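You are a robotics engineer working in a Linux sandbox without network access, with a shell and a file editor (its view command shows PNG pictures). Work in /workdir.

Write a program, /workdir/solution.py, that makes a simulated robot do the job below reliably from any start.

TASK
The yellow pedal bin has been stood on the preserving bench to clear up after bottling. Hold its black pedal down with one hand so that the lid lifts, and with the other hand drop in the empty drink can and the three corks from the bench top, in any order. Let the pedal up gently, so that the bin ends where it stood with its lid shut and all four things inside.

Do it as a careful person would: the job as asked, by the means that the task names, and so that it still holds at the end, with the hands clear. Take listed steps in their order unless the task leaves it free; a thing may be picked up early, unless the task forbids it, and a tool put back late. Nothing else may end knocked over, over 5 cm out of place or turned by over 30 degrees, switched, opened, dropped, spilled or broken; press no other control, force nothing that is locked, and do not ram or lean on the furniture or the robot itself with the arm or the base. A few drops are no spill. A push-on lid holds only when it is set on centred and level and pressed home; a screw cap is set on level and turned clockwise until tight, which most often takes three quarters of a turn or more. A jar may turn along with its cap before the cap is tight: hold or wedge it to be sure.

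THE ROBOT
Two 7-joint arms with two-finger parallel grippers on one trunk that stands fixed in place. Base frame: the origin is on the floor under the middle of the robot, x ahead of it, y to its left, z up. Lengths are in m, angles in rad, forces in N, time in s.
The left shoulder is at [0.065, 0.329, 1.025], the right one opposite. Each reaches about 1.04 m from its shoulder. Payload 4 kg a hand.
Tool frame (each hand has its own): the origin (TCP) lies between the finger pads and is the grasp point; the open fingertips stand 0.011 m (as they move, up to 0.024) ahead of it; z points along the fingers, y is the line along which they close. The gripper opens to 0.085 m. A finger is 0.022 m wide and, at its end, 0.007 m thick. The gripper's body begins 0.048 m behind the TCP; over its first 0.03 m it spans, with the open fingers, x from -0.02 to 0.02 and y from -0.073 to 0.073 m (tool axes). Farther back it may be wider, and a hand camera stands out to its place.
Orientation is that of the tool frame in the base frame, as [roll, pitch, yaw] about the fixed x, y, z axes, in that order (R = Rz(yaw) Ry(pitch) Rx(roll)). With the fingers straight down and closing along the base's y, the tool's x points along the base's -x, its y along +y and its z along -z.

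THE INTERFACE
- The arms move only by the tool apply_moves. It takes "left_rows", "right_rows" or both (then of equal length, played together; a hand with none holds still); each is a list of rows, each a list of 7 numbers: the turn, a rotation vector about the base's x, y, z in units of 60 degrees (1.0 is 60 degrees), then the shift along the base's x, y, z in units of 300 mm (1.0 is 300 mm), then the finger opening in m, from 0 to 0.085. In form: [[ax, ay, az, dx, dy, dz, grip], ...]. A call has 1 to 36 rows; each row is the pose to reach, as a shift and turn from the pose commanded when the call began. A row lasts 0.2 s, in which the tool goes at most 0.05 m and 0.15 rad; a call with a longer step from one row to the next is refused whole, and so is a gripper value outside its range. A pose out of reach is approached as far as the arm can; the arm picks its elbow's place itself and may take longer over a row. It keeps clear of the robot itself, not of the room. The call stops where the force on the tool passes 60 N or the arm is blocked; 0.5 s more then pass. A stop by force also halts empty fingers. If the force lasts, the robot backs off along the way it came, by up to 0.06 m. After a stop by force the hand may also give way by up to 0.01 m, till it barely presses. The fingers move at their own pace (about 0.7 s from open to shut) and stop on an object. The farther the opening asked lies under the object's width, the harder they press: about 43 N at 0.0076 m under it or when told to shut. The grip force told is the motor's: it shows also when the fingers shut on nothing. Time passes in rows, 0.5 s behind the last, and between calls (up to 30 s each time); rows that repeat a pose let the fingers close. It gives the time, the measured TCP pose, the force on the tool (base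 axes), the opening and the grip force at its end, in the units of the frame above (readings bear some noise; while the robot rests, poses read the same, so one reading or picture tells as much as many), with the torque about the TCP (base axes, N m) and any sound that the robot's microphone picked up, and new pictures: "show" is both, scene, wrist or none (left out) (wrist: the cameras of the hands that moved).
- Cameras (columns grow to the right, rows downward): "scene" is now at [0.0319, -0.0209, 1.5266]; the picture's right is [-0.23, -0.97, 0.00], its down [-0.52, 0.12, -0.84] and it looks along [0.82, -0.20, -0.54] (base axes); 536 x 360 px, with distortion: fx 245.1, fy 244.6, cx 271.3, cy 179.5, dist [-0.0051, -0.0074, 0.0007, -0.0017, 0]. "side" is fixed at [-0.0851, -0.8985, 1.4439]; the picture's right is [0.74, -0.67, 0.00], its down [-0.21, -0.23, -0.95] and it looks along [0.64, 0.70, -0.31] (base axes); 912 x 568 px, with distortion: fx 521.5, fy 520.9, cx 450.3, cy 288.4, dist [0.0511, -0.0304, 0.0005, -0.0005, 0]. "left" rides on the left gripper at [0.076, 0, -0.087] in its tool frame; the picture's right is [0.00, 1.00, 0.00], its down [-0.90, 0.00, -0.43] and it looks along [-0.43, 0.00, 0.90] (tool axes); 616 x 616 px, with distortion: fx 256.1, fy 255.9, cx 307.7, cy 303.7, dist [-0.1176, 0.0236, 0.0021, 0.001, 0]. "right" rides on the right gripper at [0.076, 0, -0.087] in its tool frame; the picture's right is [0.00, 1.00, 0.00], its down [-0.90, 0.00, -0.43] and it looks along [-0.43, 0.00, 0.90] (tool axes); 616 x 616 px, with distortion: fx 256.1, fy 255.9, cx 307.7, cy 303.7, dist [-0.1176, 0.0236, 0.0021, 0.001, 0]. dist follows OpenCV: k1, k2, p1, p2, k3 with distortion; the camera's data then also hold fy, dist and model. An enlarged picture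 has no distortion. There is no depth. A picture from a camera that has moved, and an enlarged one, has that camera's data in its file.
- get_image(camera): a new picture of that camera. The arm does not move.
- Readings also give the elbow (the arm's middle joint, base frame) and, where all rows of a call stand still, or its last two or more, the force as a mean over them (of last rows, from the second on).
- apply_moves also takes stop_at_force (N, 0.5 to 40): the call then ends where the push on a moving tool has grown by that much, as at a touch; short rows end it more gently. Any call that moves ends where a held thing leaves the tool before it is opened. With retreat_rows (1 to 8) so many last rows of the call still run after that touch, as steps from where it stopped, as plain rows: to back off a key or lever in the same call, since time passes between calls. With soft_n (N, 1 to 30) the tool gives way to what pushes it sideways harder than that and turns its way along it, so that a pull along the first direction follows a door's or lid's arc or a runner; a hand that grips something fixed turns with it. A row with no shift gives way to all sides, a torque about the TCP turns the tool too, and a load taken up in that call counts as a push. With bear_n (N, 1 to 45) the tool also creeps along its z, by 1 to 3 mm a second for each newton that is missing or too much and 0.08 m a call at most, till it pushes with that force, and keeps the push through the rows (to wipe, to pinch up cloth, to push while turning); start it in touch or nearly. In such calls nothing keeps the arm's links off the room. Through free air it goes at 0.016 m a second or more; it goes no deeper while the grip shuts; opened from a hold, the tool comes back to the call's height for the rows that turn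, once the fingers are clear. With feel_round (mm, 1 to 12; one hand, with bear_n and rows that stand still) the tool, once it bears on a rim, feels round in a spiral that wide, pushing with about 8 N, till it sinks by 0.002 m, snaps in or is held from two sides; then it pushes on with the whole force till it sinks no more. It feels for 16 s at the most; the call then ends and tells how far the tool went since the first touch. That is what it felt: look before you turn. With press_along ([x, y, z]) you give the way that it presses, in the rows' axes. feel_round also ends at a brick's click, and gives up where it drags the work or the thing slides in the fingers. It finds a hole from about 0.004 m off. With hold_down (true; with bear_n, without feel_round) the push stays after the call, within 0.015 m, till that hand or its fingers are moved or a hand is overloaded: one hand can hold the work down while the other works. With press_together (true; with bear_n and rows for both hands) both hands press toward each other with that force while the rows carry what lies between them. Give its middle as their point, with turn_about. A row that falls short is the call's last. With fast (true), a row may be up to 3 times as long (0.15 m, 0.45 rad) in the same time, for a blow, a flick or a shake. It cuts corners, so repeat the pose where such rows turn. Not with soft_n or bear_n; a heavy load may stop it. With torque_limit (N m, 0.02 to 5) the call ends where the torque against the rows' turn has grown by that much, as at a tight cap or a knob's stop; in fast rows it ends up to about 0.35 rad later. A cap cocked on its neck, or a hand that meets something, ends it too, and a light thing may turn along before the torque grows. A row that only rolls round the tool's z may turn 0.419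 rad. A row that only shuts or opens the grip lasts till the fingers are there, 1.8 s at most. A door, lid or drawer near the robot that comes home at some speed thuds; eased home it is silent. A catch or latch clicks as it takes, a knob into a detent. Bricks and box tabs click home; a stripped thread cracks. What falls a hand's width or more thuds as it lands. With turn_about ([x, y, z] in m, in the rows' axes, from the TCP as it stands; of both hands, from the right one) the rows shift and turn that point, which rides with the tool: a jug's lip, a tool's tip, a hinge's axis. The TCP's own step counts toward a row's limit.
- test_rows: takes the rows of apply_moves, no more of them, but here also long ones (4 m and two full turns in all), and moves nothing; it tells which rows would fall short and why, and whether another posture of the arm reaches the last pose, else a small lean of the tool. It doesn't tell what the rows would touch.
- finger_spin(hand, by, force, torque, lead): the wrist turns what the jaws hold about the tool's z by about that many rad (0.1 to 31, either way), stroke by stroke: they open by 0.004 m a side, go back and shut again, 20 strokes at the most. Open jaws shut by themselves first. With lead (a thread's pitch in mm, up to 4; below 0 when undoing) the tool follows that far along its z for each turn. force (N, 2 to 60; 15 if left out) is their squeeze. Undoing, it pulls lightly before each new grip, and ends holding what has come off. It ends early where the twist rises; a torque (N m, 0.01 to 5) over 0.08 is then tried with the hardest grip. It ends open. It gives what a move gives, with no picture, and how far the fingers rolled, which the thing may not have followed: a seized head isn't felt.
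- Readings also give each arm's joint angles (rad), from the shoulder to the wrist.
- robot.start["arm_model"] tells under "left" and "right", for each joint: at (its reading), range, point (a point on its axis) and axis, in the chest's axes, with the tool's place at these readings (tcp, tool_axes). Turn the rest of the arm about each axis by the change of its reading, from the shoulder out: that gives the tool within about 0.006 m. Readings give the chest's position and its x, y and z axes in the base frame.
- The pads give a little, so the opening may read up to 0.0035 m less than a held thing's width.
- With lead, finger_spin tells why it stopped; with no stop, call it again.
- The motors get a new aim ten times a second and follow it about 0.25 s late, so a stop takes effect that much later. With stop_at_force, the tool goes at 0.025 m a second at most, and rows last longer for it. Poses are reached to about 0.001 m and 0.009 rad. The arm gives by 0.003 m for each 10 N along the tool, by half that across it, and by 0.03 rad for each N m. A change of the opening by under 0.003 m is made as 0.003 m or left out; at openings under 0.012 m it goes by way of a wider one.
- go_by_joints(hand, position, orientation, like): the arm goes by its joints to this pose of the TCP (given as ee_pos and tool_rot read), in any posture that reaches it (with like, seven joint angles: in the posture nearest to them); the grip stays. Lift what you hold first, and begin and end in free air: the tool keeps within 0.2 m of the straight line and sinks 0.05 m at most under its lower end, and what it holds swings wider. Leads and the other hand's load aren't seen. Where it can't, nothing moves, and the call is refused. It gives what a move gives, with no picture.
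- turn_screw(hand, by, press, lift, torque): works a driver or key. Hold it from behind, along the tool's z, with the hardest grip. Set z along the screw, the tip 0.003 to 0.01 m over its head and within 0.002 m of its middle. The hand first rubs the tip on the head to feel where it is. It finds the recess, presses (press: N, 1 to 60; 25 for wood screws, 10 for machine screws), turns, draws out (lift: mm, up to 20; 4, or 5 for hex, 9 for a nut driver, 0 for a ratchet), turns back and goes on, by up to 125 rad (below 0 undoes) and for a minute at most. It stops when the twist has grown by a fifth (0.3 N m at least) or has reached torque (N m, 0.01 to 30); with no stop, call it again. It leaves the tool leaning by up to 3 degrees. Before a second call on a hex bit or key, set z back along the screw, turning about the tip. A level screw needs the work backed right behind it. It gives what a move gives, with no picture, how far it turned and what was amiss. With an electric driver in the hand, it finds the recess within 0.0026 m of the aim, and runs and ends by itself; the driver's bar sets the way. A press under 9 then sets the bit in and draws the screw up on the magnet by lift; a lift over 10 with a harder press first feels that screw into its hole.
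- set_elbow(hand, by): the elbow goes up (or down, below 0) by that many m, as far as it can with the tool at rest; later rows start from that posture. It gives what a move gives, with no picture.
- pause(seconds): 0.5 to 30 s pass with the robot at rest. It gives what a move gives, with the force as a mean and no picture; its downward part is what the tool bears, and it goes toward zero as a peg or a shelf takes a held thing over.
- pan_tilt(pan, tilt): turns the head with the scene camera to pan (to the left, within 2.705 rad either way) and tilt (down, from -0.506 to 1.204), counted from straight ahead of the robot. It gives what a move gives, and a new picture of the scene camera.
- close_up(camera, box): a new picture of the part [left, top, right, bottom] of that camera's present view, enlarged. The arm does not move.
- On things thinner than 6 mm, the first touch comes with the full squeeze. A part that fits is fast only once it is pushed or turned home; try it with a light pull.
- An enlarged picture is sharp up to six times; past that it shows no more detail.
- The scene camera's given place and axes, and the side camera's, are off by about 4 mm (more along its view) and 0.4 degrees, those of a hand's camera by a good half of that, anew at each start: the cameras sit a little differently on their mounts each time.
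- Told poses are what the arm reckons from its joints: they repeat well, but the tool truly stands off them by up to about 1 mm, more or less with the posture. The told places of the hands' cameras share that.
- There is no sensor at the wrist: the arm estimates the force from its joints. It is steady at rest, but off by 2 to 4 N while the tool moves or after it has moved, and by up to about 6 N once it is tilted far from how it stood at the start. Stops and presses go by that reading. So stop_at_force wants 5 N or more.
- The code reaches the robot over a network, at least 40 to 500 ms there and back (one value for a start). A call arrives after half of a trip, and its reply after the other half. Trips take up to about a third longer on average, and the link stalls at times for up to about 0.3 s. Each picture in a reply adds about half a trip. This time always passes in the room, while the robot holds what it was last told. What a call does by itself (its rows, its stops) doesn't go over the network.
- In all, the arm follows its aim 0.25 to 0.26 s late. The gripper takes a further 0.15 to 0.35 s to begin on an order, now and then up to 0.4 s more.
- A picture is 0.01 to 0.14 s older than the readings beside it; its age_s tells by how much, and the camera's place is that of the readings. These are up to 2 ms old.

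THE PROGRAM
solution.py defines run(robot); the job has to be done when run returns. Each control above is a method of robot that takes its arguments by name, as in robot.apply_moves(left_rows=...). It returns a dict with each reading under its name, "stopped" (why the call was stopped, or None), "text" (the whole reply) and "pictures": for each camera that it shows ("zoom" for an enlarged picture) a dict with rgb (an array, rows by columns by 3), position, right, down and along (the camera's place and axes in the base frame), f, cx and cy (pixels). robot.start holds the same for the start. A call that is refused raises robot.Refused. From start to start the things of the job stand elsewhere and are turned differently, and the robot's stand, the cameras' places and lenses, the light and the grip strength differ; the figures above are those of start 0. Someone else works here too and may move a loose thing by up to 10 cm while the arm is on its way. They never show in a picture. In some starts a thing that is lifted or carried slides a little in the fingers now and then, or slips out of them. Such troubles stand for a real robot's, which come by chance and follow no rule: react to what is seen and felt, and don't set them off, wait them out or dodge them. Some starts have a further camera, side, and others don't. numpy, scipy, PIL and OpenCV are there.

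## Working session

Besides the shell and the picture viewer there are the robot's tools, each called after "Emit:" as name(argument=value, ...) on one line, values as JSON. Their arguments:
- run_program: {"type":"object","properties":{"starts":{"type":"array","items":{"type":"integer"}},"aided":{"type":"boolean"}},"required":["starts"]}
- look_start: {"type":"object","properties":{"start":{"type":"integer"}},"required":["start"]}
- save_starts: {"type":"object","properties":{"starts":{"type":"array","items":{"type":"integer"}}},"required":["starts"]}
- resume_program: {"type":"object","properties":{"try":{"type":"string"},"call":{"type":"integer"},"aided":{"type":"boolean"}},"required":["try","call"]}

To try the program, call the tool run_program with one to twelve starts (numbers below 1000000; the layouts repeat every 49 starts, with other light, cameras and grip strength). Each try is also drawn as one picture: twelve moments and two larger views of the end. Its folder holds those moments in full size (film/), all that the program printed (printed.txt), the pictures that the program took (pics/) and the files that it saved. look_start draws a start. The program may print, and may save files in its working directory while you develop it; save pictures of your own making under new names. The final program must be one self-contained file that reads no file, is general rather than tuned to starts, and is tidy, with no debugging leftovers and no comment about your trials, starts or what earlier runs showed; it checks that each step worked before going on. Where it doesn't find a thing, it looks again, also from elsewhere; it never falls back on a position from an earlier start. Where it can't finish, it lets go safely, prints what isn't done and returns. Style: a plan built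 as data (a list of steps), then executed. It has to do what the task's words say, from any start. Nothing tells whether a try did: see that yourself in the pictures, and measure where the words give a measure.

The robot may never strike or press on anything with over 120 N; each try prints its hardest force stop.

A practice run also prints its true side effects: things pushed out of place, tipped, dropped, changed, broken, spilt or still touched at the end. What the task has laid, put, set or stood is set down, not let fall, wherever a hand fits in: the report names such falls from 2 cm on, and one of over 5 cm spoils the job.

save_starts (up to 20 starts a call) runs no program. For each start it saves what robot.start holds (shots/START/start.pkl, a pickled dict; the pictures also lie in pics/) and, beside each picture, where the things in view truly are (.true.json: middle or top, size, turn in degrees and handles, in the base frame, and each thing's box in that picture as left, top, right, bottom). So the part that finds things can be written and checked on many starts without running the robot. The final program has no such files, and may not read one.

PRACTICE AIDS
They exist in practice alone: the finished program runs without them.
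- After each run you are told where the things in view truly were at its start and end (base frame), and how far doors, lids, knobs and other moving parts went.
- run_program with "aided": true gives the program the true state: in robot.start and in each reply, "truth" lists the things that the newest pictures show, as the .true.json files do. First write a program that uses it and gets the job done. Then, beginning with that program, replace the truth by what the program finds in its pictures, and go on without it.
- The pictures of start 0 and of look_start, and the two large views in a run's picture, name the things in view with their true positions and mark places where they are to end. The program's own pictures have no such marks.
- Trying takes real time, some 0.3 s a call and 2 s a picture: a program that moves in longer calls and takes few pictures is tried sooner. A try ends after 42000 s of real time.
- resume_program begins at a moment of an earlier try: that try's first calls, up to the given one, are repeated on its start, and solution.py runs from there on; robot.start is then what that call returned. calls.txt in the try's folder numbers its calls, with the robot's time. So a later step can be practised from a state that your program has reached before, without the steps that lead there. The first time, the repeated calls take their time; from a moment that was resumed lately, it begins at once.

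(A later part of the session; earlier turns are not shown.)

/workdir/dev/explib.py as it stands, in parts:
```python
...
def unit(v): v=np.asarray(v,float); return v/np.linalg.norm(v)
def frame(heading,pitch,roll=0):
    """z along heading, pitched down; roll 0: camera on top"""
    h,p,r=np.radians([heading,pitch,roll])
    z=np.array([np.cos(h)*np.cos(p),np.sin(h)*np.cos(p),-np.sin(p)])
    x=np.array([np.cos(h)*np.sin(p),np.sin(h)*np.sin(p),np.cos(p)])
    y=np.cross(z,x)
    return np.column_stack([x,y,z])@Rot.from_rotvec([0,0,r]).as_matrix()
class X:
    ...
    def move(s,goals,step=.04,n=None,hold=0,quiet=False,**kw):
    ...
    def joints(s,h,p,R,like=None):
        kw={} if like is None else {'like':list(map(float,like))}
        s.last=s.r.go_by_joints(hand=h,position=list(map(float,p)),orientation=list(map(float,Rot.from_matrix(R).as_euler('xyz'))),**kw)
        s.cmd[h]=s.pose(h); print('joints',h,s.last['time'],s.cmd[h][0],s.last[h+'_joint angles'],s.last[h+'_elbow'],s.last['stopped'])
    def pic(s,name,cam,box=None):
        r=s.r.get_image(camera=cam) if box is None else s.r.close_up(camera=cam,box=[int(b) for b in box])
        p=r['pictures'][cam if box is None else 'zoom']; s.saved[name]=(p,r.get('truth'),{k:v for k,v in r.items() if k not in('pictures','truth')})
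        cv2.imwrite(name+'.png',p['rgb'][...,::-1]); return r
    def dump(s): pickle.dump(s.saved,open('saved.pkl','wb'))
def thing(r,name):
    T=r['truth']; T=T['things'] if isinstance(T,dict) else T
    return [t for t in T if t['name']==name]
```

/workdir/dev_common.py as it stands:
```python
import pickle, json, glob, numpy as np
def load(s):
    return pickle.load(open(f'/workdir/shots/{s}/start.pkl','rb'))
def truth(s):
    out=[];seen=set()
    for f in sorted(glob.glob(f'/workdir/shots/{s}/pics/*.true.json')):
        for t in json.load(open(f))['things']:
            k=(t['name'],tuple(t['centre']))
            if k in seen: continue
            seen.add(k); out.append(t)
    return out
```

```bash
cd /workdir; cat dev/explib.py > solution.py; cat >> solution.py <<'E'
def run(robot):
    x=X(robot)
    def tb():
        r=robot.get_image(camera='scene'); t=thing(r,'yellow recycling bin')
        print('BIN',[(a['centre'],a['yaw'],a['tilt']) for a in t]); return np.array(t[0]['centre'][:2])
    b=tb()
    x.move({'left':([.4,.36,1.2],frame(0,90,90),0.),'right':([.4,-.36,1.2],frame(0,90,-90),0.)})
    x.move({'left':([.48,.33,1.2],frame(-20,45,0),0.),'right':([.48,-.33,1.2],frame(20,45,0),0.)})
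    def pose(h,phi,r,z=1.08):
        s=1 if h=='left' else -1
        a=phi if s>0 else phi-180
        hd=s*min(s*a-90-22,-15)
        R=frame(hd,18,0); tip=np.array([*(b+r*np.array([np.cos(np.radians(a)),np.sin(np.radians(a))])),z])
        return tip-R[:,2]*.02,R,0.
    both=lambda phi,r:{h:pose(h,phi,r) for h in ('left','right')}
    for k,(p0,p1) in enumerate([(112,68),(112,68),(68,112),(68,112)]):
        g=both(p0,.16)
        if k==0: x.move({h:(p-R[:,2]*.1+[0,0,.03],R,0.) for h,(p,R,_) in g.items()})
        x.move(g)
        for r in ([.135,.129,.126,.123,.120,.117] if k==0 else [.117]): 
            x.move(both(p0,r),step=.005,hold=2,quiet=True); print(r,x.last['left_wrist_force'],x.last['right_wrist_force'])
        tb()
        if k==0: x.pic('sq','scene',[130,60,430,280])
        rows={h:[] for h in ('left','right')}
        for phi in np.linspace(p0,p1,19)[1:]:
            for h,(p,R,_) in both(phi,.117).items(): rows[h]+=x.rows(h,p,R,0.,1)
        x.last=robot.apply_moves(left_rows=rows['left'],right_rows=rows['right'])
        for h,(p,R,_) in both(p1,.117).items(): x.cmd[h]=(p,R); print('  ',h,p.round(4),x.last[h+'_ee_pos'],x.last[h+'_wrist_force'],x.last[h+'_joint angles'],x.last[h+'_elbow'],x.last['stopped'],x.last['time'])
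        if k==0: x.pic('sq2','scene',[130,60,430,280]); x.pic('sq2s','side')
        x.move(both(p1,.16),step=.008,quiet=True)
        b=tb()
    x.dump()
E
```

```text
(no output)
```

Emit:
run_program(starts=[9], aided=true)

```text
start 9: the program crashed; ended at 9 s after 6 calls; force stops 0; side effects: none; picture: runs/007_start9/film.png
truly, at the start (base frame, m): empty lemonade can middle [0.563, -0.535, 0.917], turned -113.0 degrees; yellow recycling bin middle [0.859, 0.041, 1.032], turned 115.0 degrees; cork middle [0.615, 0.201, 0.881], turned 31.0 degrees; cork middle [0.597, 0.4, 0.881], turned -61.0 degrees; cork middle [0.606, -0.053, 0.881], turned 58.0 degrees; vinegar cruet middle [0.55, 0.31, 0.902], turned -90.0 degrees; vinegar crock tap middle [0.765, 0.43, 1.043], turned to 0.0 degrees (shut 0.0, open 90.0); lettuce middle [0.55, 0.65, 0.906], turned -90.0 degrees; tall fridge-freezer fridge door middle [0.401, -0.969, 1.262], turned to 0.0 degrees (shut 0.0, open 112.0)
truly, at the end (base frame, m): empty lemonade can middle [0.563, -0.535, 0.917], turned -113.0 degrees; yellow recycling bin middle [0.859, 0.041, 1.032], turned 115.0 degrees; cork middle [0.615, 0.201, 0.881], turned 31.0 degrees; cork middle [0.597, 0.4, 0.881], turned -61.0 degrees; cork middle [0.606, -0.053, 0.881], turned 58.0 degrees; vinegar cruet middle [0.55, 0.31, 0.902], turned -90.0 degrees; vinegar crock tap middle [0.765, 0.43, 1.043], turned to 0.0 degrees (shut 0.0, open 90.0); lettuce middle [0.55, 0.65, 0.906], turned -90.0 degrees
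truly, parts that move: vinegar crock tap turns from 0 (shut) to 90 (open) degrees: 0 at the start, 0 to 0 on the way, 0 at the end; tall fridge-freezer fridge door turns from 0 (shut) to 112 (open) degrees: 0 at the start, 0 to 0 on the way, 0 at the end
BIN [([0.859, 0.041, 1.032], 115.0, 0)]
left t 5.7 goal [0.4  0.36 1.2 ] at [0.3887 0.3516 1.1705] F [0.1, -0.7, 0.4] gap 0.0 30.3 q [-2.29, -0.723, -1.025, 1.4, -0.691, 2.049, -3.06] elbow [0.24, 0.112, 1.3371] None
right t 5.7 goal [ 0.4  -0.36  1.2 ] at [ 0.3729 -0.4213  1.1779] F [-0.5, -0.1, 0.5] gap 0.0 31.3 q [0.77, 0.653, 2.126, 1.429, -0.609, 2.014, -3.06] elbow [0.2571, -0.1601, 1.356] None
left t 6.6 goal [0.48 0.33 1.2 ] at [0.3886 0.3526 1.1702] F [-0.4, -1.4, 0.9] gap 0.0 30.7 q [-2.293, -0.719, -1.025, 1.405, -0.695, 2.047, -3.061] elbow [0.239, 0.1129, 1.338] None
right t 6.6 goal [ 0.48 -0.33  1.2 ] at [ 0.3749 -0.4192  1.1768] F [-2.1, -0.2, 1.0] gap 0.0 31.3 q [0.733, 0.679, 2.15, 1.431, -0.648, 2.051, -3.061] elbow [0.27, -0.1621, 1.349] None
left t 7.5 goal [0.6888 0.2189 1.1471] at [0.3896 0.3527 1.1689] F [-0.4, -1.3, 1.1] gap 0.0 30.5 q [-2.295, -0.721, -1.026, 1.405, -0.696, 2.046, -3.061] elbow [0.2398, 0.1131, 1.3371] None
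right t 7.5 goal [ 0.8368 -0.1866  1.1471] at [ 0.3758 -0.4194  1.176 ] F [-1.8, 0.4, 0.6] gap 0.0 30.0 q [0.737, 0.679, 2.155, 1.44, -0.654, 2.044, -3.06] elbow [0.269, -0.161, 1.3491] None
left t 8.4 goal [0.7807 0.1943 1.0862] at [0.3907 0.3526 1.168 ] F [0.5, -0.9, -0.2] gap 0.0 30.3 q [-2.297, -0.719, -1.026, 1.412, -0.705, 2.044, -3.068] elbow [0.24, 0.1139, 1.3379] None
right t 8.4 goal [ 0.9053 -0.1206  1.0862] at [ 0.3769 -0.4184  1.1748] F [-2.0, 0.4, 0.6] gap 0.0 30.1 q [0.731, 0.679, 2.147, 1.44, -0.658, 2.047, -3.061] elbow [0.27, -0.162, 1.349] None
Traceback (most recent call last):
  File "solution.py", line 66, in run
    x.move(both(p0,r),step=.005,hold=2,quiet=True); print(r,x.last['left_wrist_force'],x.last['right_wrist_force'])
    ~~~~~~^^^^^^^^^^^^^^^^^^^^^^^^^^^^^^^^^^^^^^^^
  File "solution.py", line 28, in move
    s.last=s.r.apply_moves(**a,**kw)
           ~~~~~~~~~~~~~~~^^^^^^^^^^
Refused: the rows must be a list of 1 to 36 entries
```

```bash
cd /workdir; python3 -c "
from dev_common import *
for s in range(52):
    d=load(s); print(s,np.round(d['left_joint angles'],1),np.round(d['left_elbow'],2),np.round(d['right_joint angles'],1),np.round(d['right_elbow'],2),np.round(d['left_tool_rot'],1),np.round(d['right_tool_rot'],1))
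" | sed 's/  */ /g'
```

```text
0 [ 1.8 -0.4 1.3 1.6 0.4 1.6 2.6] [0.1 0.49 1.41] [-1.3 0.1 -0.3 1.5 0. 1.6 -2.2] [ 0.06 -0.36 1.44] [ 3.1 0. -3.1] [-3.1 0. -3.1]
1 [-0.9 0.5 -1.8 1.6 0.5 1.7 2.3] [0.16 0.5 1.4 ] [ 2. -0.7 1. 1.6 0.7 1.9 2.2] [ 0.19 -0.57 1.34] [3.1 0. 3.1] [-3.1 0. -3.1]
2 [-1.9 -0.3 -1.5 1.6 -0.3 1.6 -2.7] [0.08 0.22 1.43] [-1.9 -0.4 -1.3 1.6 -0.4 1.7 -2.6] [ 0.11 -0.17 1.41] [ 3.1 0. -3.1] [-3.1 0. -3.1]
3 [-1.9 -0.3 -1.5 1.6 -0.3 1.6 -2.7] [0.08 0.22 1.43] [-1.9 -0.4 -1.3 1.6 -0.4 1.7 -2.6] [ 0.1 -0.17 1.41] [3.1 0. 3.1] [-3.1 0. -3.1]
4 [-1.9 -0.4 -1.3 1.6 -0.4 1.7 -2.6] [0.1 0.18 1.41] [-1.9 -0.4 -1.3 1.6 -0.4 1.7 -2.6] [ 0.11 -0.17 1.41] [-3.1 0. 3.1] [3.1 0. 3.1]
5 [ 1.8 -0.4 1.3 1.6 0.4 1.6 2.6] [0.1 0.49 1.41] [-1.2 0.4 -1.8 1.6 0.4 1.7 2.6] [ 0.11 -0.5 1.41] [-3.1 0. -3.1] [-3.1 0. -3.1]
6 [-1.9 -0.4 -1.3 1.6 -0.4 1.7 -2.6] [0.1 0.18 1.41] [-1.9 -0.4 -1.3 1.6 -0.4 1.7 -2.6] [ 0.11 -0.17 1.41] [3.1 0. 3.1] [-3.1 0. 3.1]
7 [-1.9 -0.3 -1.5 1.6 -0.3 1.6 -2.7] [0.08 0.22 1.43] [-1.3 0.1 -0.4 1.5 0. 1.6 -2.3] [ 0.06 -0.36 1.44] [-3.1 0. -3.1] [-3.1 0. 3.1]
8 [-1.9 -0.2 -1.5 1.6 -0.2 1.6 -2.7] [0.08 0.22 1.43] [-0.6 0.1 0.3 1.5 -0. 1.6 -2.3] [ 0.09 -0.35 1.44] [-3.1 0. 3.1] [ 3.1 0. -3.1]
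9 [-1.9 -0.3 -1.5 1.6 -0.3 1.6 -2.7] [0.08 0.22 1.43] [-0.8 0.1 -0.1 1.5 0. 1.6 -2.4] [ 0.07 -0.35 1.44] [-3.1 0. 3.1] [-3.1 0. -3.1]
10 [-1.9 -0.3 -1.5 1.6 -0.3 1.6 -2.7] [0.08 0.22 1.43] [-1.9 -0.4 -1.3 1.6 -0.4 1.7 -2.6] [ 0.11 -0.17 1.41] [-3.1 0. -3.1] [-3.1 0. 3.1]
11 [-1.9 -0.4 -1.3 1.6 -0.4 1.7 -2.6] [0.1 0.18 1.41] [-1.9 -0.4 -1.3 1.6 -0.4 1.7 -2.6] [ 0.1 -0.17 1.41] [ 3.1 0. -3.1] [ 3.1 0. -3.1]
12 [-1.9 -0.4 -1.3 1.6 -0.4 1.7 -2.6] [0.1 0.18 1.41] [-1.9 -0.4 -1.3 1.6 -0.4 1.7 -2.6] [ 0.11 -0.17 1.41] [-3.1 0. 3.1] [-3.1 0. -3.1]
13 [ 1.8 -0.4 1.3 1.6 0.4 1.6 2.6] [0.1 0.49 1.41] [-1.2 0.4 -1.8 1.6 0.4 1.7 2.6] [ 0.11 -0.5 1.41] [-3.1 0. 3.1] [ 3.1 0. -3.1]
14 [-1.9 -0.4 -1.4 1.6 -0.3 1.6 -2.6] [0.1 0.18 1.42] [-1.9 -0.4 -1.3 1.6 -0.4 1.7 -2.6] [ 0.1 -0.17 1.41] [ 3.1 0. -3.1] [3.1 0. 3.1]
15 [-1.9 -0.3 -1.5 1.6 -0.3 1.6 -2.7] [0.08 0.22 1.43] [-1.9 -0.4 -1.3 1.6 -0.4 1.7 -2.6] [ 0.1 -0.17 1.41] [ 3.1 -0. 3.1] [ 3.1 0. -3.1]
16 [-1.9 -0.3 -1.5 1.6 -0.3 1.6 -2.7] [0.08 0.22 1.43] [-1.3 0.1 -0.4 1.5 0. 1.6 -2.3] [ 0.06 -0.36 1.44] [-3.1 0. -3.1] [3.1 0. 3.1]
17 [-1.9 -0.3 -1.5 1.6 -0.3 1.6 -2.7] [0.08 0.22 1.43] [-1.9 -0.4 -1.3 1.6 -0.4 1.7 -2.6] [ 0.11 -0.17 1.41] [ 3.1 0. -3.1] [-3.1 0. -3.1]
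18 [-1.9 -0.3 -1.5 1.6 -0.3 1.6 -2.7] [0.08 0.22 1.43] [-1.9 -0.4 -1.3 1.6 -0.4 1.7 -2.6] [ 0.11 -0.17 1.41] [ 3.1 -0. 3.1] [-3.1 0. 3.1]
19 [-1.9 -0.4 -1.3 1.6 -0.4 1.7 -2.6] [0.1 0.18 1.41] [-1.9 -0.4 -1.3 1.6 -0.4 1.7 -2.6] [ 0.11 -0.17 1.41] [3.1 0. 3.1] [-3.1 0. -3.1]
20 [-1.9 -0.4 -1.3 1.6 -0.4 1.7 -2.6] [0.1 0.18 1.41] [-1.9 -0.4 -1.3 1.6 -0.4 1.7 -2.6] [ 0.1 -0.17 1.41] [-3.1 0. -3.1] [3.1 0. 3.1]
21 [ 1.8 -0.4 1.3 1.6 0.4 1.6 2.6] [0.1 0.49 1.41] [-1.2 0.4 -1.8 1.6 0.4 1.7 2.6] [ 0.11 -0.5 1.41] [ 3.1 0. -3.1] [3.1 0. 3.1]
22 [ 1.9 -0.6 1.2 1.6 0.5 1.7 2.5] [0.14 0.53 1.38] [ 2. -0.7 1. 1.6 0.7 1.9 2.2] [ 0.19 -0.57 1.34] [-3.1 0. -3.1] [3.1 0. 3.1]
23 [ 1.8 -0.4 1.3 1.6 0.4 1.7 2.6] [0.1 0.49 1.41] [-1.2 0.4 -1.8 1.6 0.4 1.7 2.6] [ 0.11 -0.5 1.41] [-3.1 0. -3.1] [ 3.1 0. -3.1]
24 [-1.9 -0.3 -1.5 1.6 -0.3 1.6 -2.7] [0.08 0.22 1.43] [-1.9 -0.4 -1.3 1.6 -0.4 1.7 -2.6] [ 0.11 -0.17 1.41] [-3.1 0. 3.1] [ 3.1 0. -3.1]
25 [-1.9 -0.4 -1.3 1.6 -0.4 1.7 -2.6] [0.1 0.18 1.41] [-1.9 -0.4 -1.3 1.6 -0.4 1.7 -2.6] [ 0.1 -0.17 1.41] [ 3.1 0. -3.1] [-3.1 0. -3.1]
26 [-1.9 -0.4 -1.3 1.6 -0.4 1.7 -2.6] [0.1 0.18 1.41] [-1.9 -0.4 -1.3 1.6 -0.4 1.7 -2.6] [ 0.1 -0.17 1.41] [-3.1 0. -3.1] [-3.1 0. -3.1]
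27 [-1.9 -0.4 -1.3 1.6 -0.4 1.7 -2.6] [0.1 0.18 1.41] [-1.9 -0.4 -1.3 1.6 -0.4 1.7 -2.6] [ 0.1 -0.17 1.41] [-3.1 0. 3.1] [3.1 0. 3.1]
28 [-1.9 -0.4 -1.4 1.6 -0.4 1.6 -2.6] [0.1 0.18 1.42] [-1.9 -0.4 -1.3 1.6 -0.4 1.7 -2.6] [ 0.1 -0.17 1.41] [-3.1 0. -3.1] [-3.1 0. -3.1]
29 [-1.9 -0.3 -1.5 1.6 -0.3 1.6 -2.7] [0.08 0.22 1.43] [-1.9 -0.4 -1.3 1.6 -0.4 1.7 -2.6] [ 0.11 -0.17 1.41] [3.1 0. 3.1] [-3.1 0. -3.1]
30 [ 1.8 -0.4 1.3 1.6 0.4 1.6 2.6] [0.1 0.49 1.41] [-1.3 0.1 -0.3 1.5 0. 1.6 -2.2] [ 0.06 -0.36 1.44] [3.1 0. 3.1] [-3.1 0. 3.1]
31 [-1.9 -0.3 -1.5 1.6 -0.3 1.6 -2.7] [0.08 0.22 1.43] [-1.9 -0.4 -1.3 1.6 -0.4 1.7 -2.6] [ 0.11 -0.17 1.41] [ 3.1 0. -3.1] [3.1 0. 3.1]
32 [ 1.8 -0.4 1.3 1.6 0.4 1.6 2.6] [0.1 0.49 1.41] [-1.2 0.1 -0.4 1.5 0. 1.6 -2.3] [ 0.07 -0.36 1.44] [-3.1 0. 3.1] [-3.1 0. 3.1]
33 [ 1.8 -0.4 1.3 1.6 0.4 1.6 2.6] [0.1 0.49 1.41] [-1.2 0.4 -1.8 1.6 0.4 1.7 2.6] [ 0.11 -0.5 1.41] [-3.1 0. 3.1] [-3.1 0. -3.1]
34 [ 1.8 -0.4 1.3 1.6 0.4 1.6 2.6] [0.1 0.49 1.41] [-1.2 0.4 -1.8 1.6 0.4 1.7 2.6] [ 0.11 -0.5 1.41] [3.1 0. 3.1] [-3.1 0. 3.1]
35 [-1.9 -0.4 -1.3 1.6 -0.4 1.7 -2.6] [0.1 0.18 1.41] [-1.9 -0.4 -1.3 1.6 -0.4 1.7 -2.6] [ 0.1 -0.17 1.41] [3.1 0. 3.1] [ 3.1 0. -3.1]
36 [-1.9 -0.4 -1.3 1.6 -0.4 1.7 -2.6] [0.1 0.18 1.41] [-1.9 -0.4 -1.3 1.6 -0.4 1.7 -2.6] [ 0.11 -0.17 1.41] [ 3.1 0. -3.1] [ 3.1 0. -3.1]
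37 [-1.9 -0.3 -1.5 1.6 -0.3 1.6 -2.7] [0.08 0.22 1.43] [-0.8 0.1 -0.1 1.5 0. 1.6 -2.4] [ 0.07 -0.35 1.44] [3.1 0. 3.1] [ 3.1 0. -3.1]
38 [-1.9 -0.3 -1.5 1.6 -0.3 1.6 -2.7] [0.08 0.22 1.43] [-1.3 0.1 -0.4 1.5 0. 1.6 -2.2] [ 0.06 -0.36 1.44] [-3.1 -0. 3.1] [3.1 0. 3.1]
39 [-1.9 -0.3 -1.5 1.6 -0.3 1.6 -2.7] [0.08 0.22 1.43] [-1.9 -0.4 -1.3 1.6 -0.4 1.7 -2.6] [ 0.1 -0.17 1.41] [ 3.1 -0. 3.1] [ 3.1 0. -3.1]
40 [-1.9 -0.4 -1.3 1.6 -0.4 1.7 -2.6] [0.1 0.18 1.41] [-1.9 -0.4 -1.3 1.6 -0.4 1.7 -2.6] [ 0.11 -0.17 1.41] [3.1 0. 3.1] [-3.1 0. 3.1]
41 [-1.9 -0.3 -1.5 1.6 -0.3 1.6 -2.7] [0.08 0.22 1.43] [-1.9 -0.4 -1.3 1.6 -0.4 1.7 -2.6] [ 0.11 -0.17 1.41] [-3.1 0. 3.1] [ 3.1 0. -3.1]
42 [-1.9 -0.3 -1.5 1.6 -0.3 1.6 -2.7] [0.08 0.22 1.43] [-1.9 -0.4 -1.3 1.6 -0.4 1.7 -2.6] [ 0.11 -0.17 1.41] [ 3.1 0. -3.1] [-3.1 0. -3.1]
43 [ 1.8 -0.4 1.3 1.6 0.4 1.7 2.6] [0.1 0.49 1.41] [-1.2 0.4 -1.8 1.6 0.4 1.7 2.6] [ 0.11 -0.5 1.41] [ 3.1 0. -3.1] [-3.1 0. 3.1]
44 [-1.9 -0.4 -1.3 1.6 -0.4 1.7 -2.6] [0.1 0.18 1.41] [-1.9 -0.4 -1.3 1.6 -0.4 1.7 -2.6] [ 0.1 -0.17 1.41] [3.1 0. 3.1] [ 3.1 0. -3.1]
45 [-1.9 -0.4 -1.3 1.6 -0.4 1.7 -2.6] [0.1 0.18 1.41] [-1.9 -0.4 -1.3 1.6 -0.4 1.7 -2.6] [ 0.11 -0.17 1.41] [ 3.1 0. -3.1] [-3.1 0. -3.1]
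46 [-1.9 -0.3 -1.5 1.6 -0.3 1.6 -2.7] [0.08 0.22 1.43] [-1.9 -0.4 -1.3 1.6 -0.4 1.7 -2.6] [ 0.11 -0.17 1.41] [-3.1 0. -3.1] [ 3.1 0. -3.1]
47 [-1.9 -0.3 -1.5 1.6 -0.3 1.6 -2.7] [0.08 0.22 1.43] [-1.9 -0.4 -1.3 1.6 -0.4 1.7 -2.6] [ 0.11 -0.17 1.41] [-3.1 0. -3.1] [ 3.1 0. -3.1]
48 [-1.9 -0.3 -1.5 1.6 -0.3 1.6 -2.7] [0.08 0.22 1.43] [-1.2 0.1 -0.5 1.5 0. 1.6 -2.3] [ 0.06 -0.36 1.44] [ 3.1 0. -3.1] [3.1 0. 3.1]
49 [ 1.8 -0.4 1.3 1.6 0.4 1.6 2.6] [0.1 0.49 1.41] [-1.3 0.1 -0.3 1.5 0. 1.6 -2.2] [ 0.06 -0.36 1.44] [-3.1 0. 3.1] [-3.1 0. 3.1]
50 [-0.9 0.5 -1.8 1.6 0.5 1.7 2.3] [0.16 0.5 1.4 ] [ 2. -0.7 1. 1.6 0.7 1.9 2.2] [ 0.19 -0.57 1.34] [-3.1 0. -3.1] [-3.1 -0. -3.1]
51 [-1.9 -0.4 -1.3 1.6 -0.4 1.7 -2.6] [0.1 0.18 1.41] [-1.9 -0.4 -1.3 1.6 -0.4 1.7 -2.6] [ 0.11 -0.17 1.41] [ 3.1 0. -3.1] [-3.1 0. 3.1]
```

```bash
cd /workdir; cat > dev/kin.py <<'E'
from scipy.optimize import least_squares
class Kin:
    def __init__(s,start,side):
        m=start['arm_model'][side]; s.base=np.array(start['chest position'])
        s.at=np.array(m['at']); s.pt=np.array(m['point'])+s.base; s.ax=np.array(m['axis']); s.tcp=np.array(m['tcp'])+s.base; s.R=np.array(m['tool_axes']).T
        s.ax/=np.linalg.norm(s.ax,axis=1)[:,None]
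    def fk(s,q):
        R=np.eye(3); t=np.zeros(3); P=[]
        for p,r in zip(s.pt,Rot.from_rotvec(s.ax*(q-s.at)[:,None]).as_matrix()):
            P.append(R@p+t); t=R@(p-r@p)+t; R=R@r
        return R@s.tcp+t,R@s.R,np.array(P)
    def ik(s,p,R):
        w=p-.3095*R[:,2]-s.pt[1]; hd=np.arctan2(w[1],w[0])
        def res(q):
            a,A,_=s.fk(q); return np.r_[a-p,.3*Rot.from_matrix(A@R.T).as_rotvec(),.1*q[2]]
        return least_squares(res,[hd*s.ax[0,2],.3,0,1.6,0,.8,0]).x
E
cat dev/explib.py dev/kin.py > solution.py; cat >> solution.py <<'E'
def run(robot):
    x=X(robot); K={h:Kin(robot.start,h) for h in ('left','right')}
    def tb():
        r=robot.get_image(camera='scene'); t=thing(r,'yellow recycling bin')
        print('BIN',[(a['centre'],a['yaw'],a['tilt']) for a in t]); return np.array(t[0]['centre'][:2])
    b=tb()
    for h,s in (('left',1),('right',-1)):
        hd=s*50; p=np.array([.06+.26*np.cos(np.radians(hd)),s*.33+.26*np.sin(np.radians(hd)),1.12]); R=frame(hd,90,0)
        q=K[h].ik(p,R); print('like',q.round(2)); x.joints(h,p,R,q)
    x.pic('park','scene')
    x.move({'left':([.52,.33,1.2],frame(-20,45,0),0.),'right':([.52,-.33,1.2],frame(20,45,0),0.)})
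    def pose(h,phi,r,z=1.08):
        s=1 if h=='left' else -1
        a=phi if s>0 else phi-180
        hd=s*min(s*a-90-22,-15)
        R=frame(hd,28,0); tip=np.array([*(b+r*np.array([np.cos(np.radians(a)),np.sin(np.radians(a))])),z])
        return tip-R[:,2]*.02,R,0.
    both=lambda phi,r:{h:pose(h,phi,r) for h in ('left','right')}
    for k,(p0,p1) in enumerate([(112,68),(112,68),(68,112),(68,112)]):
        g=both(p0,.16)
        if k==0: x.move({h:(p-R[:,2]*.1+[0,0,.03],R,0.) for h,(p,R,_) in g.items()})
        x.move(g,quiet=k>0)
        for r in ([.135,.129,.126,.123,.120,.117] if k==0 else [.117]): 
            x.move(both(p0,r),step=.005,hold=2,quiet=True); print(r,x.last['left_wrist_force'],x.last['right_wrist_force'])
        tb()
        if k==0: x.pic('sq','scene',[130,60,430,280])
        rows={h:[] for h in ('left','right')}
        for phi in np.linspace(p0,p1,19)[1:]:
            for h,(p,R,_) in both(phi,.117).items(): rows[h]+=x.rows(h,p,R,0.,1)
        x.last=robot.apply_moves(left_rows=rows['left'],right_rows=rows['right'])
        for h,(p,R,_) in both(p1,.117).items(): x.cmd[h]=(p,R); print('  ',h,p.round(4),x.last[h+'_ee_pos'],x.last[h+'_wrist_force'],x.last[h+'_joint angles'],x.last[h+'_elbow'],x.last['stopped'],x.last['time'])
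        if k==0: x.pic('sq2','scene',[130,60,430,280]); x.pic('sq2s','side')
        x.move(both(p1,.16),step=.008,quiet=True)
        b=tb()
    x.dump()
E
```

```text
(no output)
```

Emit:
run_program(starts=[9], aided=true)

```text
start 9: the program ran to its end; ended at 78 s after 38 calls; force stops 0; side effects: none; picture: runs/008_start9/film.png
truly, at the start (base frame, m): empty lemonade can middle [0.563, -0.535, 0.917], turned -113.0 degrees; yellow recycling bin middle [0.859, 0.041, 1.032], turned 115.0 degrees; cork middle [0.615, 0.201, 0.881], turned 31.0 degrees; cork middle [0.597, 0.4, 0.881], turned -61.0 degrees; cork middle [0.606, -0.053, 0.881], turned 58.0 degrees; vinegar cruet middle [0.55, 0.31, 0.902], turned -90.0 degrees; vinegar crock tap middle [0.765, 0.43, 1.043], turned to 0.0 degrees (shut 0.0, open 90.0); lettuce middle [0.55, 0.65, 0.906], turned -90.0 degrees; tall fridge-freezer fridge door middle [0.401, -0.969, 1.262], turned to 0.0 degrees (shut 0.0, open 112.0)
truly, at the end (base frame, m): empty lemonade can middle [0.563, -0.535, 0.917], turned -113.0 degrees; yellow recycling bin middle [0.872, 0.037, 1.032], turned 110.0 degrees; cork middle [0.615, 0.201, 0.881], turned 31.0 degrees; cork middle [0.597, 0.4, 0.881], turned -61.0 degrees; cork middle [0.606, -0.053, 0.881], turned 58.0 degrees; yellow recycling bin lid middle [0.873, 0.037, 1.223], turned to -0.0 degrees (shut 0.0, open 94.0); vinegar crock tap middle [0.765, 0.43, 1.043], turned to 0.0 degrees (shut 0.0, open 90.0); can crusher lever middle [0.929, -0.37, 1.123], turned to 85.0 degrees (shut 0.0, open 85.0); vinegar crock middle [0.849, 0.43, 1.014], turned -90.0 degrees; yellow recycling bin pedal middle [1.013, 0.089, 0.899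], turned to -0.0 degrees (shut 0.0, open 6.0); can crusher middle [0.838, -0.37, 0.934], turned -90.0 degrees; vinegar cruet middle [0.55, 0.31, 0.902], turned -90.0 degrees
truly, parts that move: vinegar crock tap turns from 0 (shut) to 90 (open) degrees: 0 at the start, 0 to 0 on the way, 0 at the end; tall fridge-freezer fridge door turns from 0 (shut) to 112 (open) degrees: 0 at the start, 0 to 0 on the way, 0 at the end; can crusher lever turns from 0 (shut) to 85 (open) degrees: 85 at the start, 85 to 85 on the way, 85 at the end; yellow recycling bin lid turns from 0 (shut) to 94 (open) degrees: -0 at the start, -0 to -0 on the way, -0 at the end; jar of stewed apple clip turns from 0 (shut) to 110 (open) degrees: -0 at the start, -0 to -0 on the way, -0 at the end; yellow recycling bin pedal turns from 0 (shut) to 6 (open) degrees: -0 at the start, -0 to -0 on the way, -0 at the end
[0.1, 0.2, -4.1] gap 0.0 30.4 q [-0.204, 0.733, -0.309, 0.955, -0.752, 0.791, 1.175] elbow [0.3329, -0.3921, 1.339] None
left t 24.9 goal [0.782  0.1939 1.0894] at [0.7818 0.1945 1.0886] F [-0.4, -2.1, 3.2] gap 0.0 30.7 q [-0.098, 0.51, -0.353, 1.628, -0.59, -0.059, 0.763] elbow [0.2619, 0.3559, 1.393] None
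right t 24.9 goal [ 0.9062 -0.1196  1.0894] at [ 0.9057 -0.1203  1.0894] F [-0.2, -0.8, -2.7] gap 0.0 30.5 q [-0.063, 0.951, -0.278, 0.761, -0.716, 0.71, 1.147] elbow [0.401, -0.357, 1.2708] None
0.135 [-0.4, -0.7, 2.2] [-0.2, -0.7, -3.1]
0.129 [-3.2, 2.4, 3.2] [0.9, -3.7, -3.7]
0.126 [-6.7, 5.4, 3.6] [3.1, -5.4, -3.9]
0.123 [-8.4, 7.6, 3.4] [3.1, -7.4, -3.7]
0.12 [-9.0, 10.1, 3.7] [3.3, -9.8, -3.6]
0.117 [-10.3, 12.9, 3.8] [3.6, -12.1, -3.8]
BIN [([0.861, 0.041, 1.032], 114.0, 0)]
   left [0.8901 0.1617 1.0894] [0.8933, 0.176, 1.0887] [0.7, 11.5, 3.3] [-0.246, 0.946, -0.559, 0.848, -0.459, 0.661, 1.107] [0.3869, 0.4191, 1.274] None 39.5
   right [ 0.7981 -0.0721  1.0894] [0.8007, -0.084, 1.0887] [0.0, -13.4, -3.4] [0.518, 0.579, 0.257, 1.482, -0.806, 0.019, 0.66] [0.264, -0.2199, 1.3759] None 39.5
BIN [([0.864, 0.041, 1.032], 83.0, 0)]
0.117 [-7.5, 10.9, 0.7] [5.5, -12.5, -3.1]
BIN [([0.866, 0.041, 1.032], 82.0, 0)]
   left [0.8951 0.1617 1.0894] [0.8981, 0.1766, 1.0883] [0.0, 10.5, 3.4] [-0.206, 0.941, -0.44, 0.822, -0.599, 0.7, 1.166] [0.3899, 0.4051, 1.2749] None 51.9
   right [ 0.8031 -0.0721  1.0894] [0.8057, -0.0841, 1.0903] [1.1, -13.0, -2.7] [0.511, 0.586, 0.253, 1.464, -0.559, 0.021, 0.415] [0.2669, -0.22, 1.3741] None 51.9
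BIN [([0.876, 0.038, 1.032], 52.0, 0)]
0.117 [7.2, 10.1, 2.4] [-11.3, -16.3, -1.3]
BIN [([0.877, 0.038, 1.032], 53.0, 0)]
   left [0.8151 0.1511 1.0894] [0.8172, 0.1649, 1.0897] [0.5, 9.6, 2.1] [0.159, 0.564, -0.065, 1.491, -0.696, 0.012, 0.745] [0.282, 0.2999, 1.3813] None 62.6
   right [ 0.9071 -0.0827  1.0894] [0.9108, -0.0951, 1.0901] [-2.3, -12.3, -1.8] [-0.084, 0.993, -0.508, 0.73, -0.398, 0.63, 0.969] [0.4088, -0.3651, 1.2568] None 62.6
BIN [([0.871, 0.036, 1.032], 78.0, 0)]
0.117 [7.2, 7.3, 0.8] [-16.5, -17.5, -0.4]
BIN [([0.871, 0.036, 1.032], 79.0, 0)]
   left [0.8101 0.1491 1.0894] [0.8118, 0.1636, 1.0909] [-0.7, 9.9, 1.4] [0.155, 0.552, -0.075, 1.511, -0.529, -0.005, 0.583] [0.2779, 0.301, 1.383] None 75.0
   right [ 0.9021 -0.0847  1.0894] [0.9067, -0.0991, 1.089] [-1.8, -13.4, -0.7] [-0.075, 0.965, -0.442, 0.775, -0.496, 0.616, 1.021] [0.4029, -0.3619, 1.2669] None 75.0
BIN [([0.872, 0.037, 1.032], 110.0, 0)]
```

```bash
cd /workdir/runs/008_start9; head -11 printed.txt | cut -c1-220; python3 -c "
from PIL import Image
W=Image.new('RGB',(536*3,360+568))
for k,f in enumerate(['park','sq','sq2']): W.paste(Image.open(f+'.png'),(536*k,0))
W.paste(Image.open('sq2s.png'),(0,360))
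W.save('/workdir/view/a.png')
"
```

```text
BIN [([0.859, 0.041, 1.032], 115.0, 0)]
like [-0.88 -0.13 -0.    1.74  0.    1.53  0.01]
joints left 9.0 [0.2271 0.5288 1.1206] [-0.88, -0.131, -0.007, 1.74, 0.003, 1.531, -0.002] [0.021, 0.291, 1.4421] None
like [-0.88 -0.13 -0.    1.74  0.    1.53  0.01]
joints right 16.8 [ 0.227  -0.5292  1.1203] [-0.82, -0.129, 0.047, 1.74, 0.009, 1.532, -0.009] [0.019, -0.2939, 1.442] None
left t 20.2 goal [0.52 0.33 1.2 ] at [0.5201 0.33   1.1994] F [-1.1, -1.1, 1.7] gap 0.0 30.4 q [-0.41, -0.11, -0.099, 1.758, -0.593, 0.918, 0.89] elbow [0.015, 0.3163, 1.443] None
right t 20.2 goal [ 0.52 -0.33  1.2 ] at [ 0.5206 -0.3292  1.1997] F [-1.8, -1.5, -1.1] gap 0.0 29.9 q [-0.407, -0.112, -0.099, 1.761, -0.595, 0.911, 0.888] elbow [0.0141, -0.3159, 1.443] None
left t 23.5 goal [0.6967 0.2168 1.1663] at [0.6963 0.217  1.1653] F [-0.9, -0.9, 2.0] gap 0.0 30.4 q [-0.141, 0.225, -0.307, 1.765, -0.628, 0.108, 0.737] elbow [0.15, 0.3491, 1.4352] None
right t 23.5 goal [ 0.8427 -0.181   1.1663] at [ 0.8422 -0.1818  1.1663] F [0.1, 0.2, -4.1] gap 0.0 30.4 q [-0.204, 0.733, -0.309, 0.955, -0.752, 0.791, 1.175] elbow [0.3329, -0.3921, 1.339] None
left t 24.9 goal [0.782  0.1939 1.0894] at [0.7818 0.1945 1.0886] F [-0.4, -2.1, 3.2] gap 0.0 30.7 q [-0.098, 0.51, -0.353, 1.628, -0.59, -0.059, 0.763] elbow [0.2619, 0.3559, 1.393] None
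right t 24.9 goal [ 0.9062 -0.1196  1.0894] at [ 0.9057 -0.1203  1.0894] F [-0.2, -0.8, -2.7] gap 0.0 30.5 q [-0.063, 0.951, -0.278, 0.761, -0.716, 0.71, 1.147] elbow [0.401, -0.357, 1.2708] None
```

View /workdir/view/a.png

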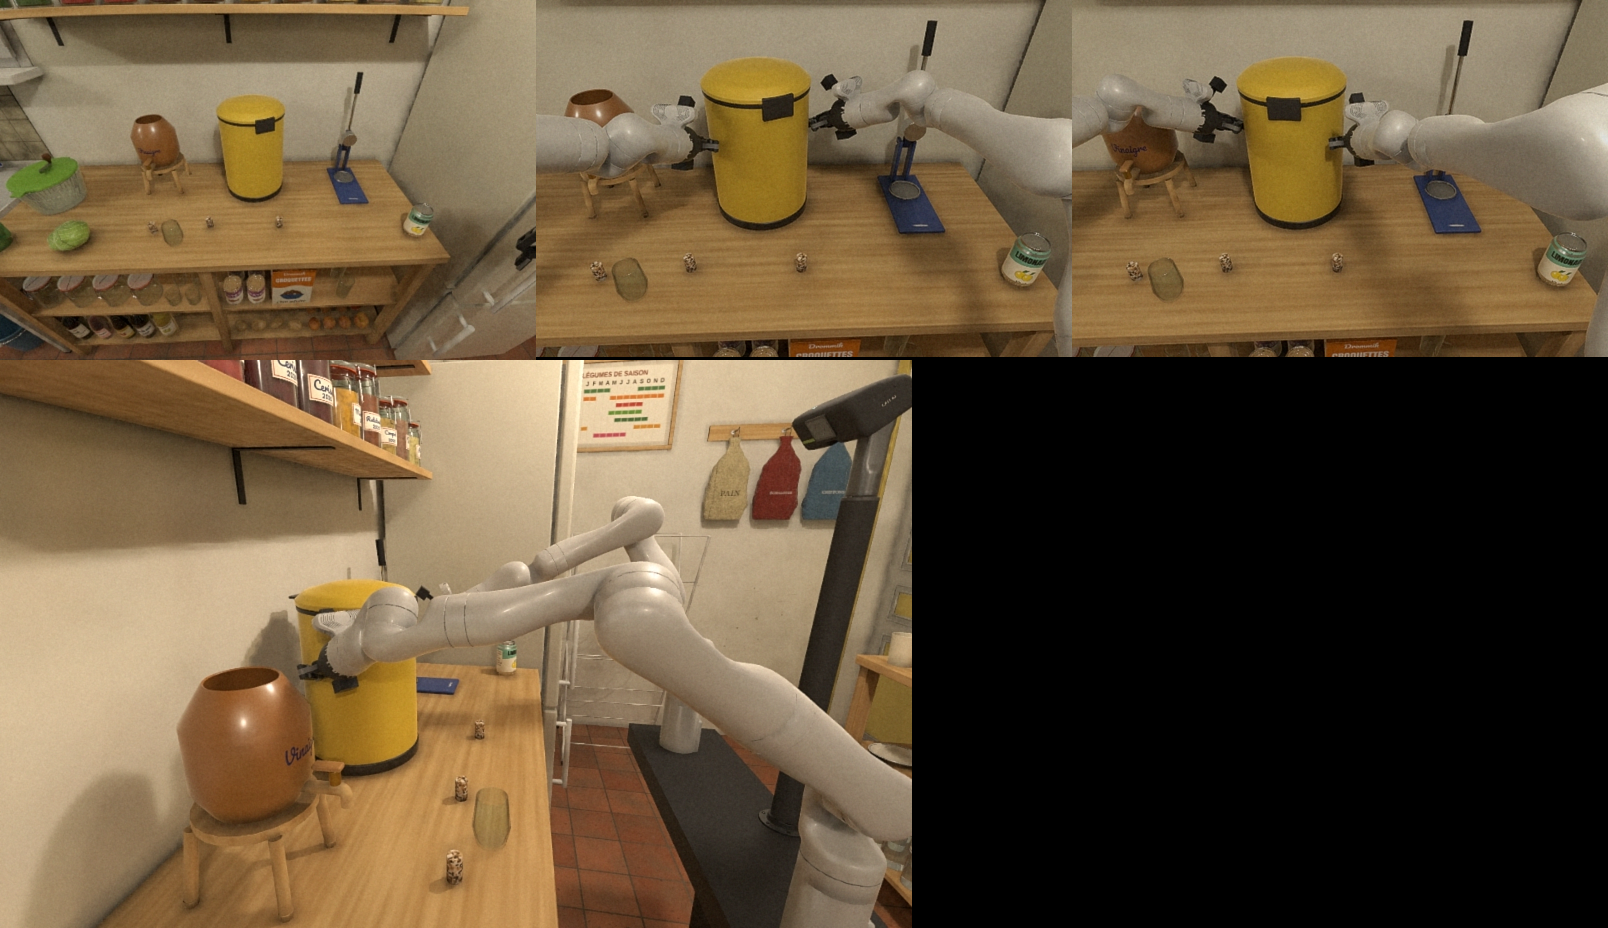

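```bash
cd /workdir; cat dev/explib.py dev/kin.py > solution.py; cat >> solution.py <<'E'
def run(robot):
    x=X(robot); K={h:Kin(robot.start,h) for h in ('left','right')}
    import io,contextlib
    T=robot.start['truth']; b=np.array(thing(robot.start,'yellow recycling bin')[0]['centre']); az=np.degrees(np.arctan2(b[1],b[0]))
    def keep(name):
        p,t,_=x.saved[name]; x.saved[name]=(p,t,{k:v for k,v in x.last.items() if k not in('pictures','truth')})
    def pic(name,cam,box=None):
        r=robot.get_image(camera=cam) if box is None else robot.close_up(camera=cam,box=box)
        x.saved[name]=(r['pictures'][cam if box is None else 'zoom'],r.get('truth'),{k:v for k,v in x.last.items() if k not in('pictures','truth')})
    with contextlib.redirect_stdout(io.StringIO()) as log:
        for h,s in (('left',1),('right',-1)):
            hd=az+s*50; p=np.array([.06+.26*np.cos(np.radians(hd)),s*.33+.26*np.sin(np.radians(hd)),1.14]); R=frame(hd,90,0)
            x.joints(h,p,R,K[h].ik(p,R))
        r=robot.pan_tilt(pan=float(np.radians(az)),tilt=.62); x.last=r
        x.saved['over']=(r['pictures']['scene'],r['truth'],{k:v for k,v in r.items() if k not in('pictures','truth')}); x.saved['model']=robot.start['arm_model']; x.saved['start_truth']=T
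        for j,v in enumerate((50,160)):
            for i,u in enumerate((0,178,356)):
                if j==0 and i==2: continue
                pic(f't{j}{i}','scene',[u+(60 if j==0 else 0),v,u+180+(60 if j==0 else 0),v+120])
        g={}
        for h,s in (('left',1),('right',-1)):
            sh=np.array([.06,s*.33]); d=b[:2]-sh; hd=np.degrees(np.arctan2(d[1],d[0])); dist=np.linalg.norm(d)
            if dist<.7: continue
            p=np.array([*(sh+unit(d)*.45+[0,s*.05]),1.25]); g[h]=(p,frame(hd-s*5,25,0),.085)
        x.move(g)
        for h in g: pic('b'+h,h)
        corks=[np.array(t['centre']) for t in thing(r,'cork')]; can=[np.array(t['centre']) for t in thing(r,'empty lemonade can')]
        for h,s,c in (('left',1,max(corks,key=lambda c:c[1]-c[0]*.5)),('right',-1,can[0])):
            d=c[:2]-[.06,s*.33]; hd=np.degrees(np.arctan2(d[1],d[0]))*.5
            R=frame(hd,70,0); p=c-R[:,2]*.17
            if np.linalg.norm(p[:2]-b[:2])<.28 or p[0]>.62 or p[1]<-.53: p[:2]=np.array([.06,s*.33])+unit(d)*.36; p[1]=max(p[1],-.5)
            if np.linalg.norm(p[:2]-b[:2])<.26: continue
            x.move({h:(p,R,.085)}); pic('g'+h,h)
    open('log.txt','w').write(log.getvalue())
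    x.dump()
E
cp solution.py dev/collect.py
```

```text
(no output)
```

Emit:
run_program(starts=[1,22], aided=true)

```text
start 1: the program ran to its end; ended at 23 s after 12 calls; force stops 0; side effects: can bin was pushed out of place; picture: runs/009_start1/film.png
truly, at the start (base frame, m): empty lemonade can middle [0.573, 0.117, 0.917], turned 63.0 degrees; yellow recycling bin middle [0.536, 0.41, 1.032], turned 151.0 degrees; cork middle [0.252, 0.437, 0.881], turned 78.0 degrees; cork middle [0.187, 0.464, 0.881], turned -49.0 degrees; cork middle [0.524, 0.674, 0.881], turned -138.0 degrees; yellow recycling bin lid middle [0.536, 0.411, 1.223], turned to -0.0 degrees (shut 0.0, open 94.0); yellow recycling bin pedal middle [0.608, 0.542, 0.899], turned to -0.0 degrees (shut 0.0, open 6.0)
truly, at the end (base frame, m): empty lemonade can middle [0.573, 0.117, 0.917], turned 63.0 degrees; yellow recycling bin middle [0.533, 0.481, 1.032], turned 123.0 degrees; cork middle [0.252, 0.437, 0.881], turned 78.0 degrees; cork middle [0.187, 0.464, 0.881], turned -49.0 degrees; cork middle [0.524, 0.674, 0.881], turned -138.0 degrees; vinegar cruet middle [0.165, 0.612, 0.902], turned -45.0 degrees; vinegar crock tap middle [0.272, 0.81, 1.043], turned to 0.0 degrees (shut 0.0, open 90.0); lettuce middle [-0.035, 0.813, 0.906], turned -45.0 degrees; yellow recycling bin lid middle [0.534, 0.482, 1.223], turned to -0.0 degrees (shut 0.0, open 94.0); vinegar crock middle [0.332, 0.869, 1.014], turned -45.0 degrees
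truly, parts that move: yellow recycling bin lid turns from 0 (shut) to 94 (open) degrees: -0 at the start, -0 to -0 on the way, -0 at the end; yellow recycling bin pedal turns from 0 (shut) to 6 (open) degrees: -0 at the start, -0 to -0 on the way, -0 at the end; vinegar crock tap turns from 0 (shut) to 90 (open) degrees: 0 at the start, 0 to 0 on the way, 0 at the end

start 22: the program ran to its end; ended at 34 s after 15 calls; force stops 0; side effects: none; picture: runs/009_start22/film.png
truly, at the start (base frame, m): empty lemonade can middle [0.578, 0.218, 0.917], turned -69.0 degrees; yellow recycling bin middle [0.795, 0.509, 1.032], turned -45.0 degrees; cork middle [0.525, 0.36, 0.881], turned -92.0 degrees; cork middle [0.338, 0.436, 0.881], turned -87.0 degrees; cork middle [0.663, 0.6, 0.881], turned 76.0 degrees; vinegar cruet middle [0.283, 0.566, 0.902], turned -45.0 degrees; yellow recycling bin pedal middle [0.689, 0.402, 0.899], turned to -0.0 degrees (shut 0.0, open 6.0)
truly, at the end (base frame, m): empty lemonade can middle [0.578, 0.218, 0.917], turned -69.0 degrees; yellow recycling bin middle [0.795, 0.509, 1.032], turned -45.0 degrees; cork middle [0.525, 0.36, 0.881], turned -92.0 degrees; cork middle [0.338, 0.436, 0.881], turned -87.0 degrees; cork middle [0.663, 0.6, 0.881], turned 76.0 degrees; vinegar cruet middle [0.283, 0.566, 0.902], turned -45.0 degrees; yellow recycling bin pedal middle [0.689, 0.402, 0.899], turned to -0.0 degrees (shut 0.0, open 6.0); vinegar crock tap middle [0.308, 0.845, 1.043], turned to 0.0 degrees (shut 0.0, open 90.0); yellow recycling bin lid middle [0.794, 0.508, 1.223], turned to -0.0 degrees (shut 0.0, open 94.0); vinegar crock middle [0.367, 0.904, 1.014], turned -45.0 degrees
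truly, parts that move: yellow recycling bin pedal turns from 0 (shut) to 6 (open) degrees: -0 at the start, -0 to -0 on the way, -0 at the end; vinegar crock tap turns from 0 (shut) to 90 (open) degrees: 0 at the start, 0 to 0 on the way, 0 at the end; yellow recycling bin lid turns from 0 (shut) to 94 (open) degrees: -0 at the start, -0 to -0 on the way, -0 at the end; jar of mirabelles clip turns from 0 (shut) to 110 (open) degrees: -0 at the start, -0 to -0 on the way, -0 at the end
```

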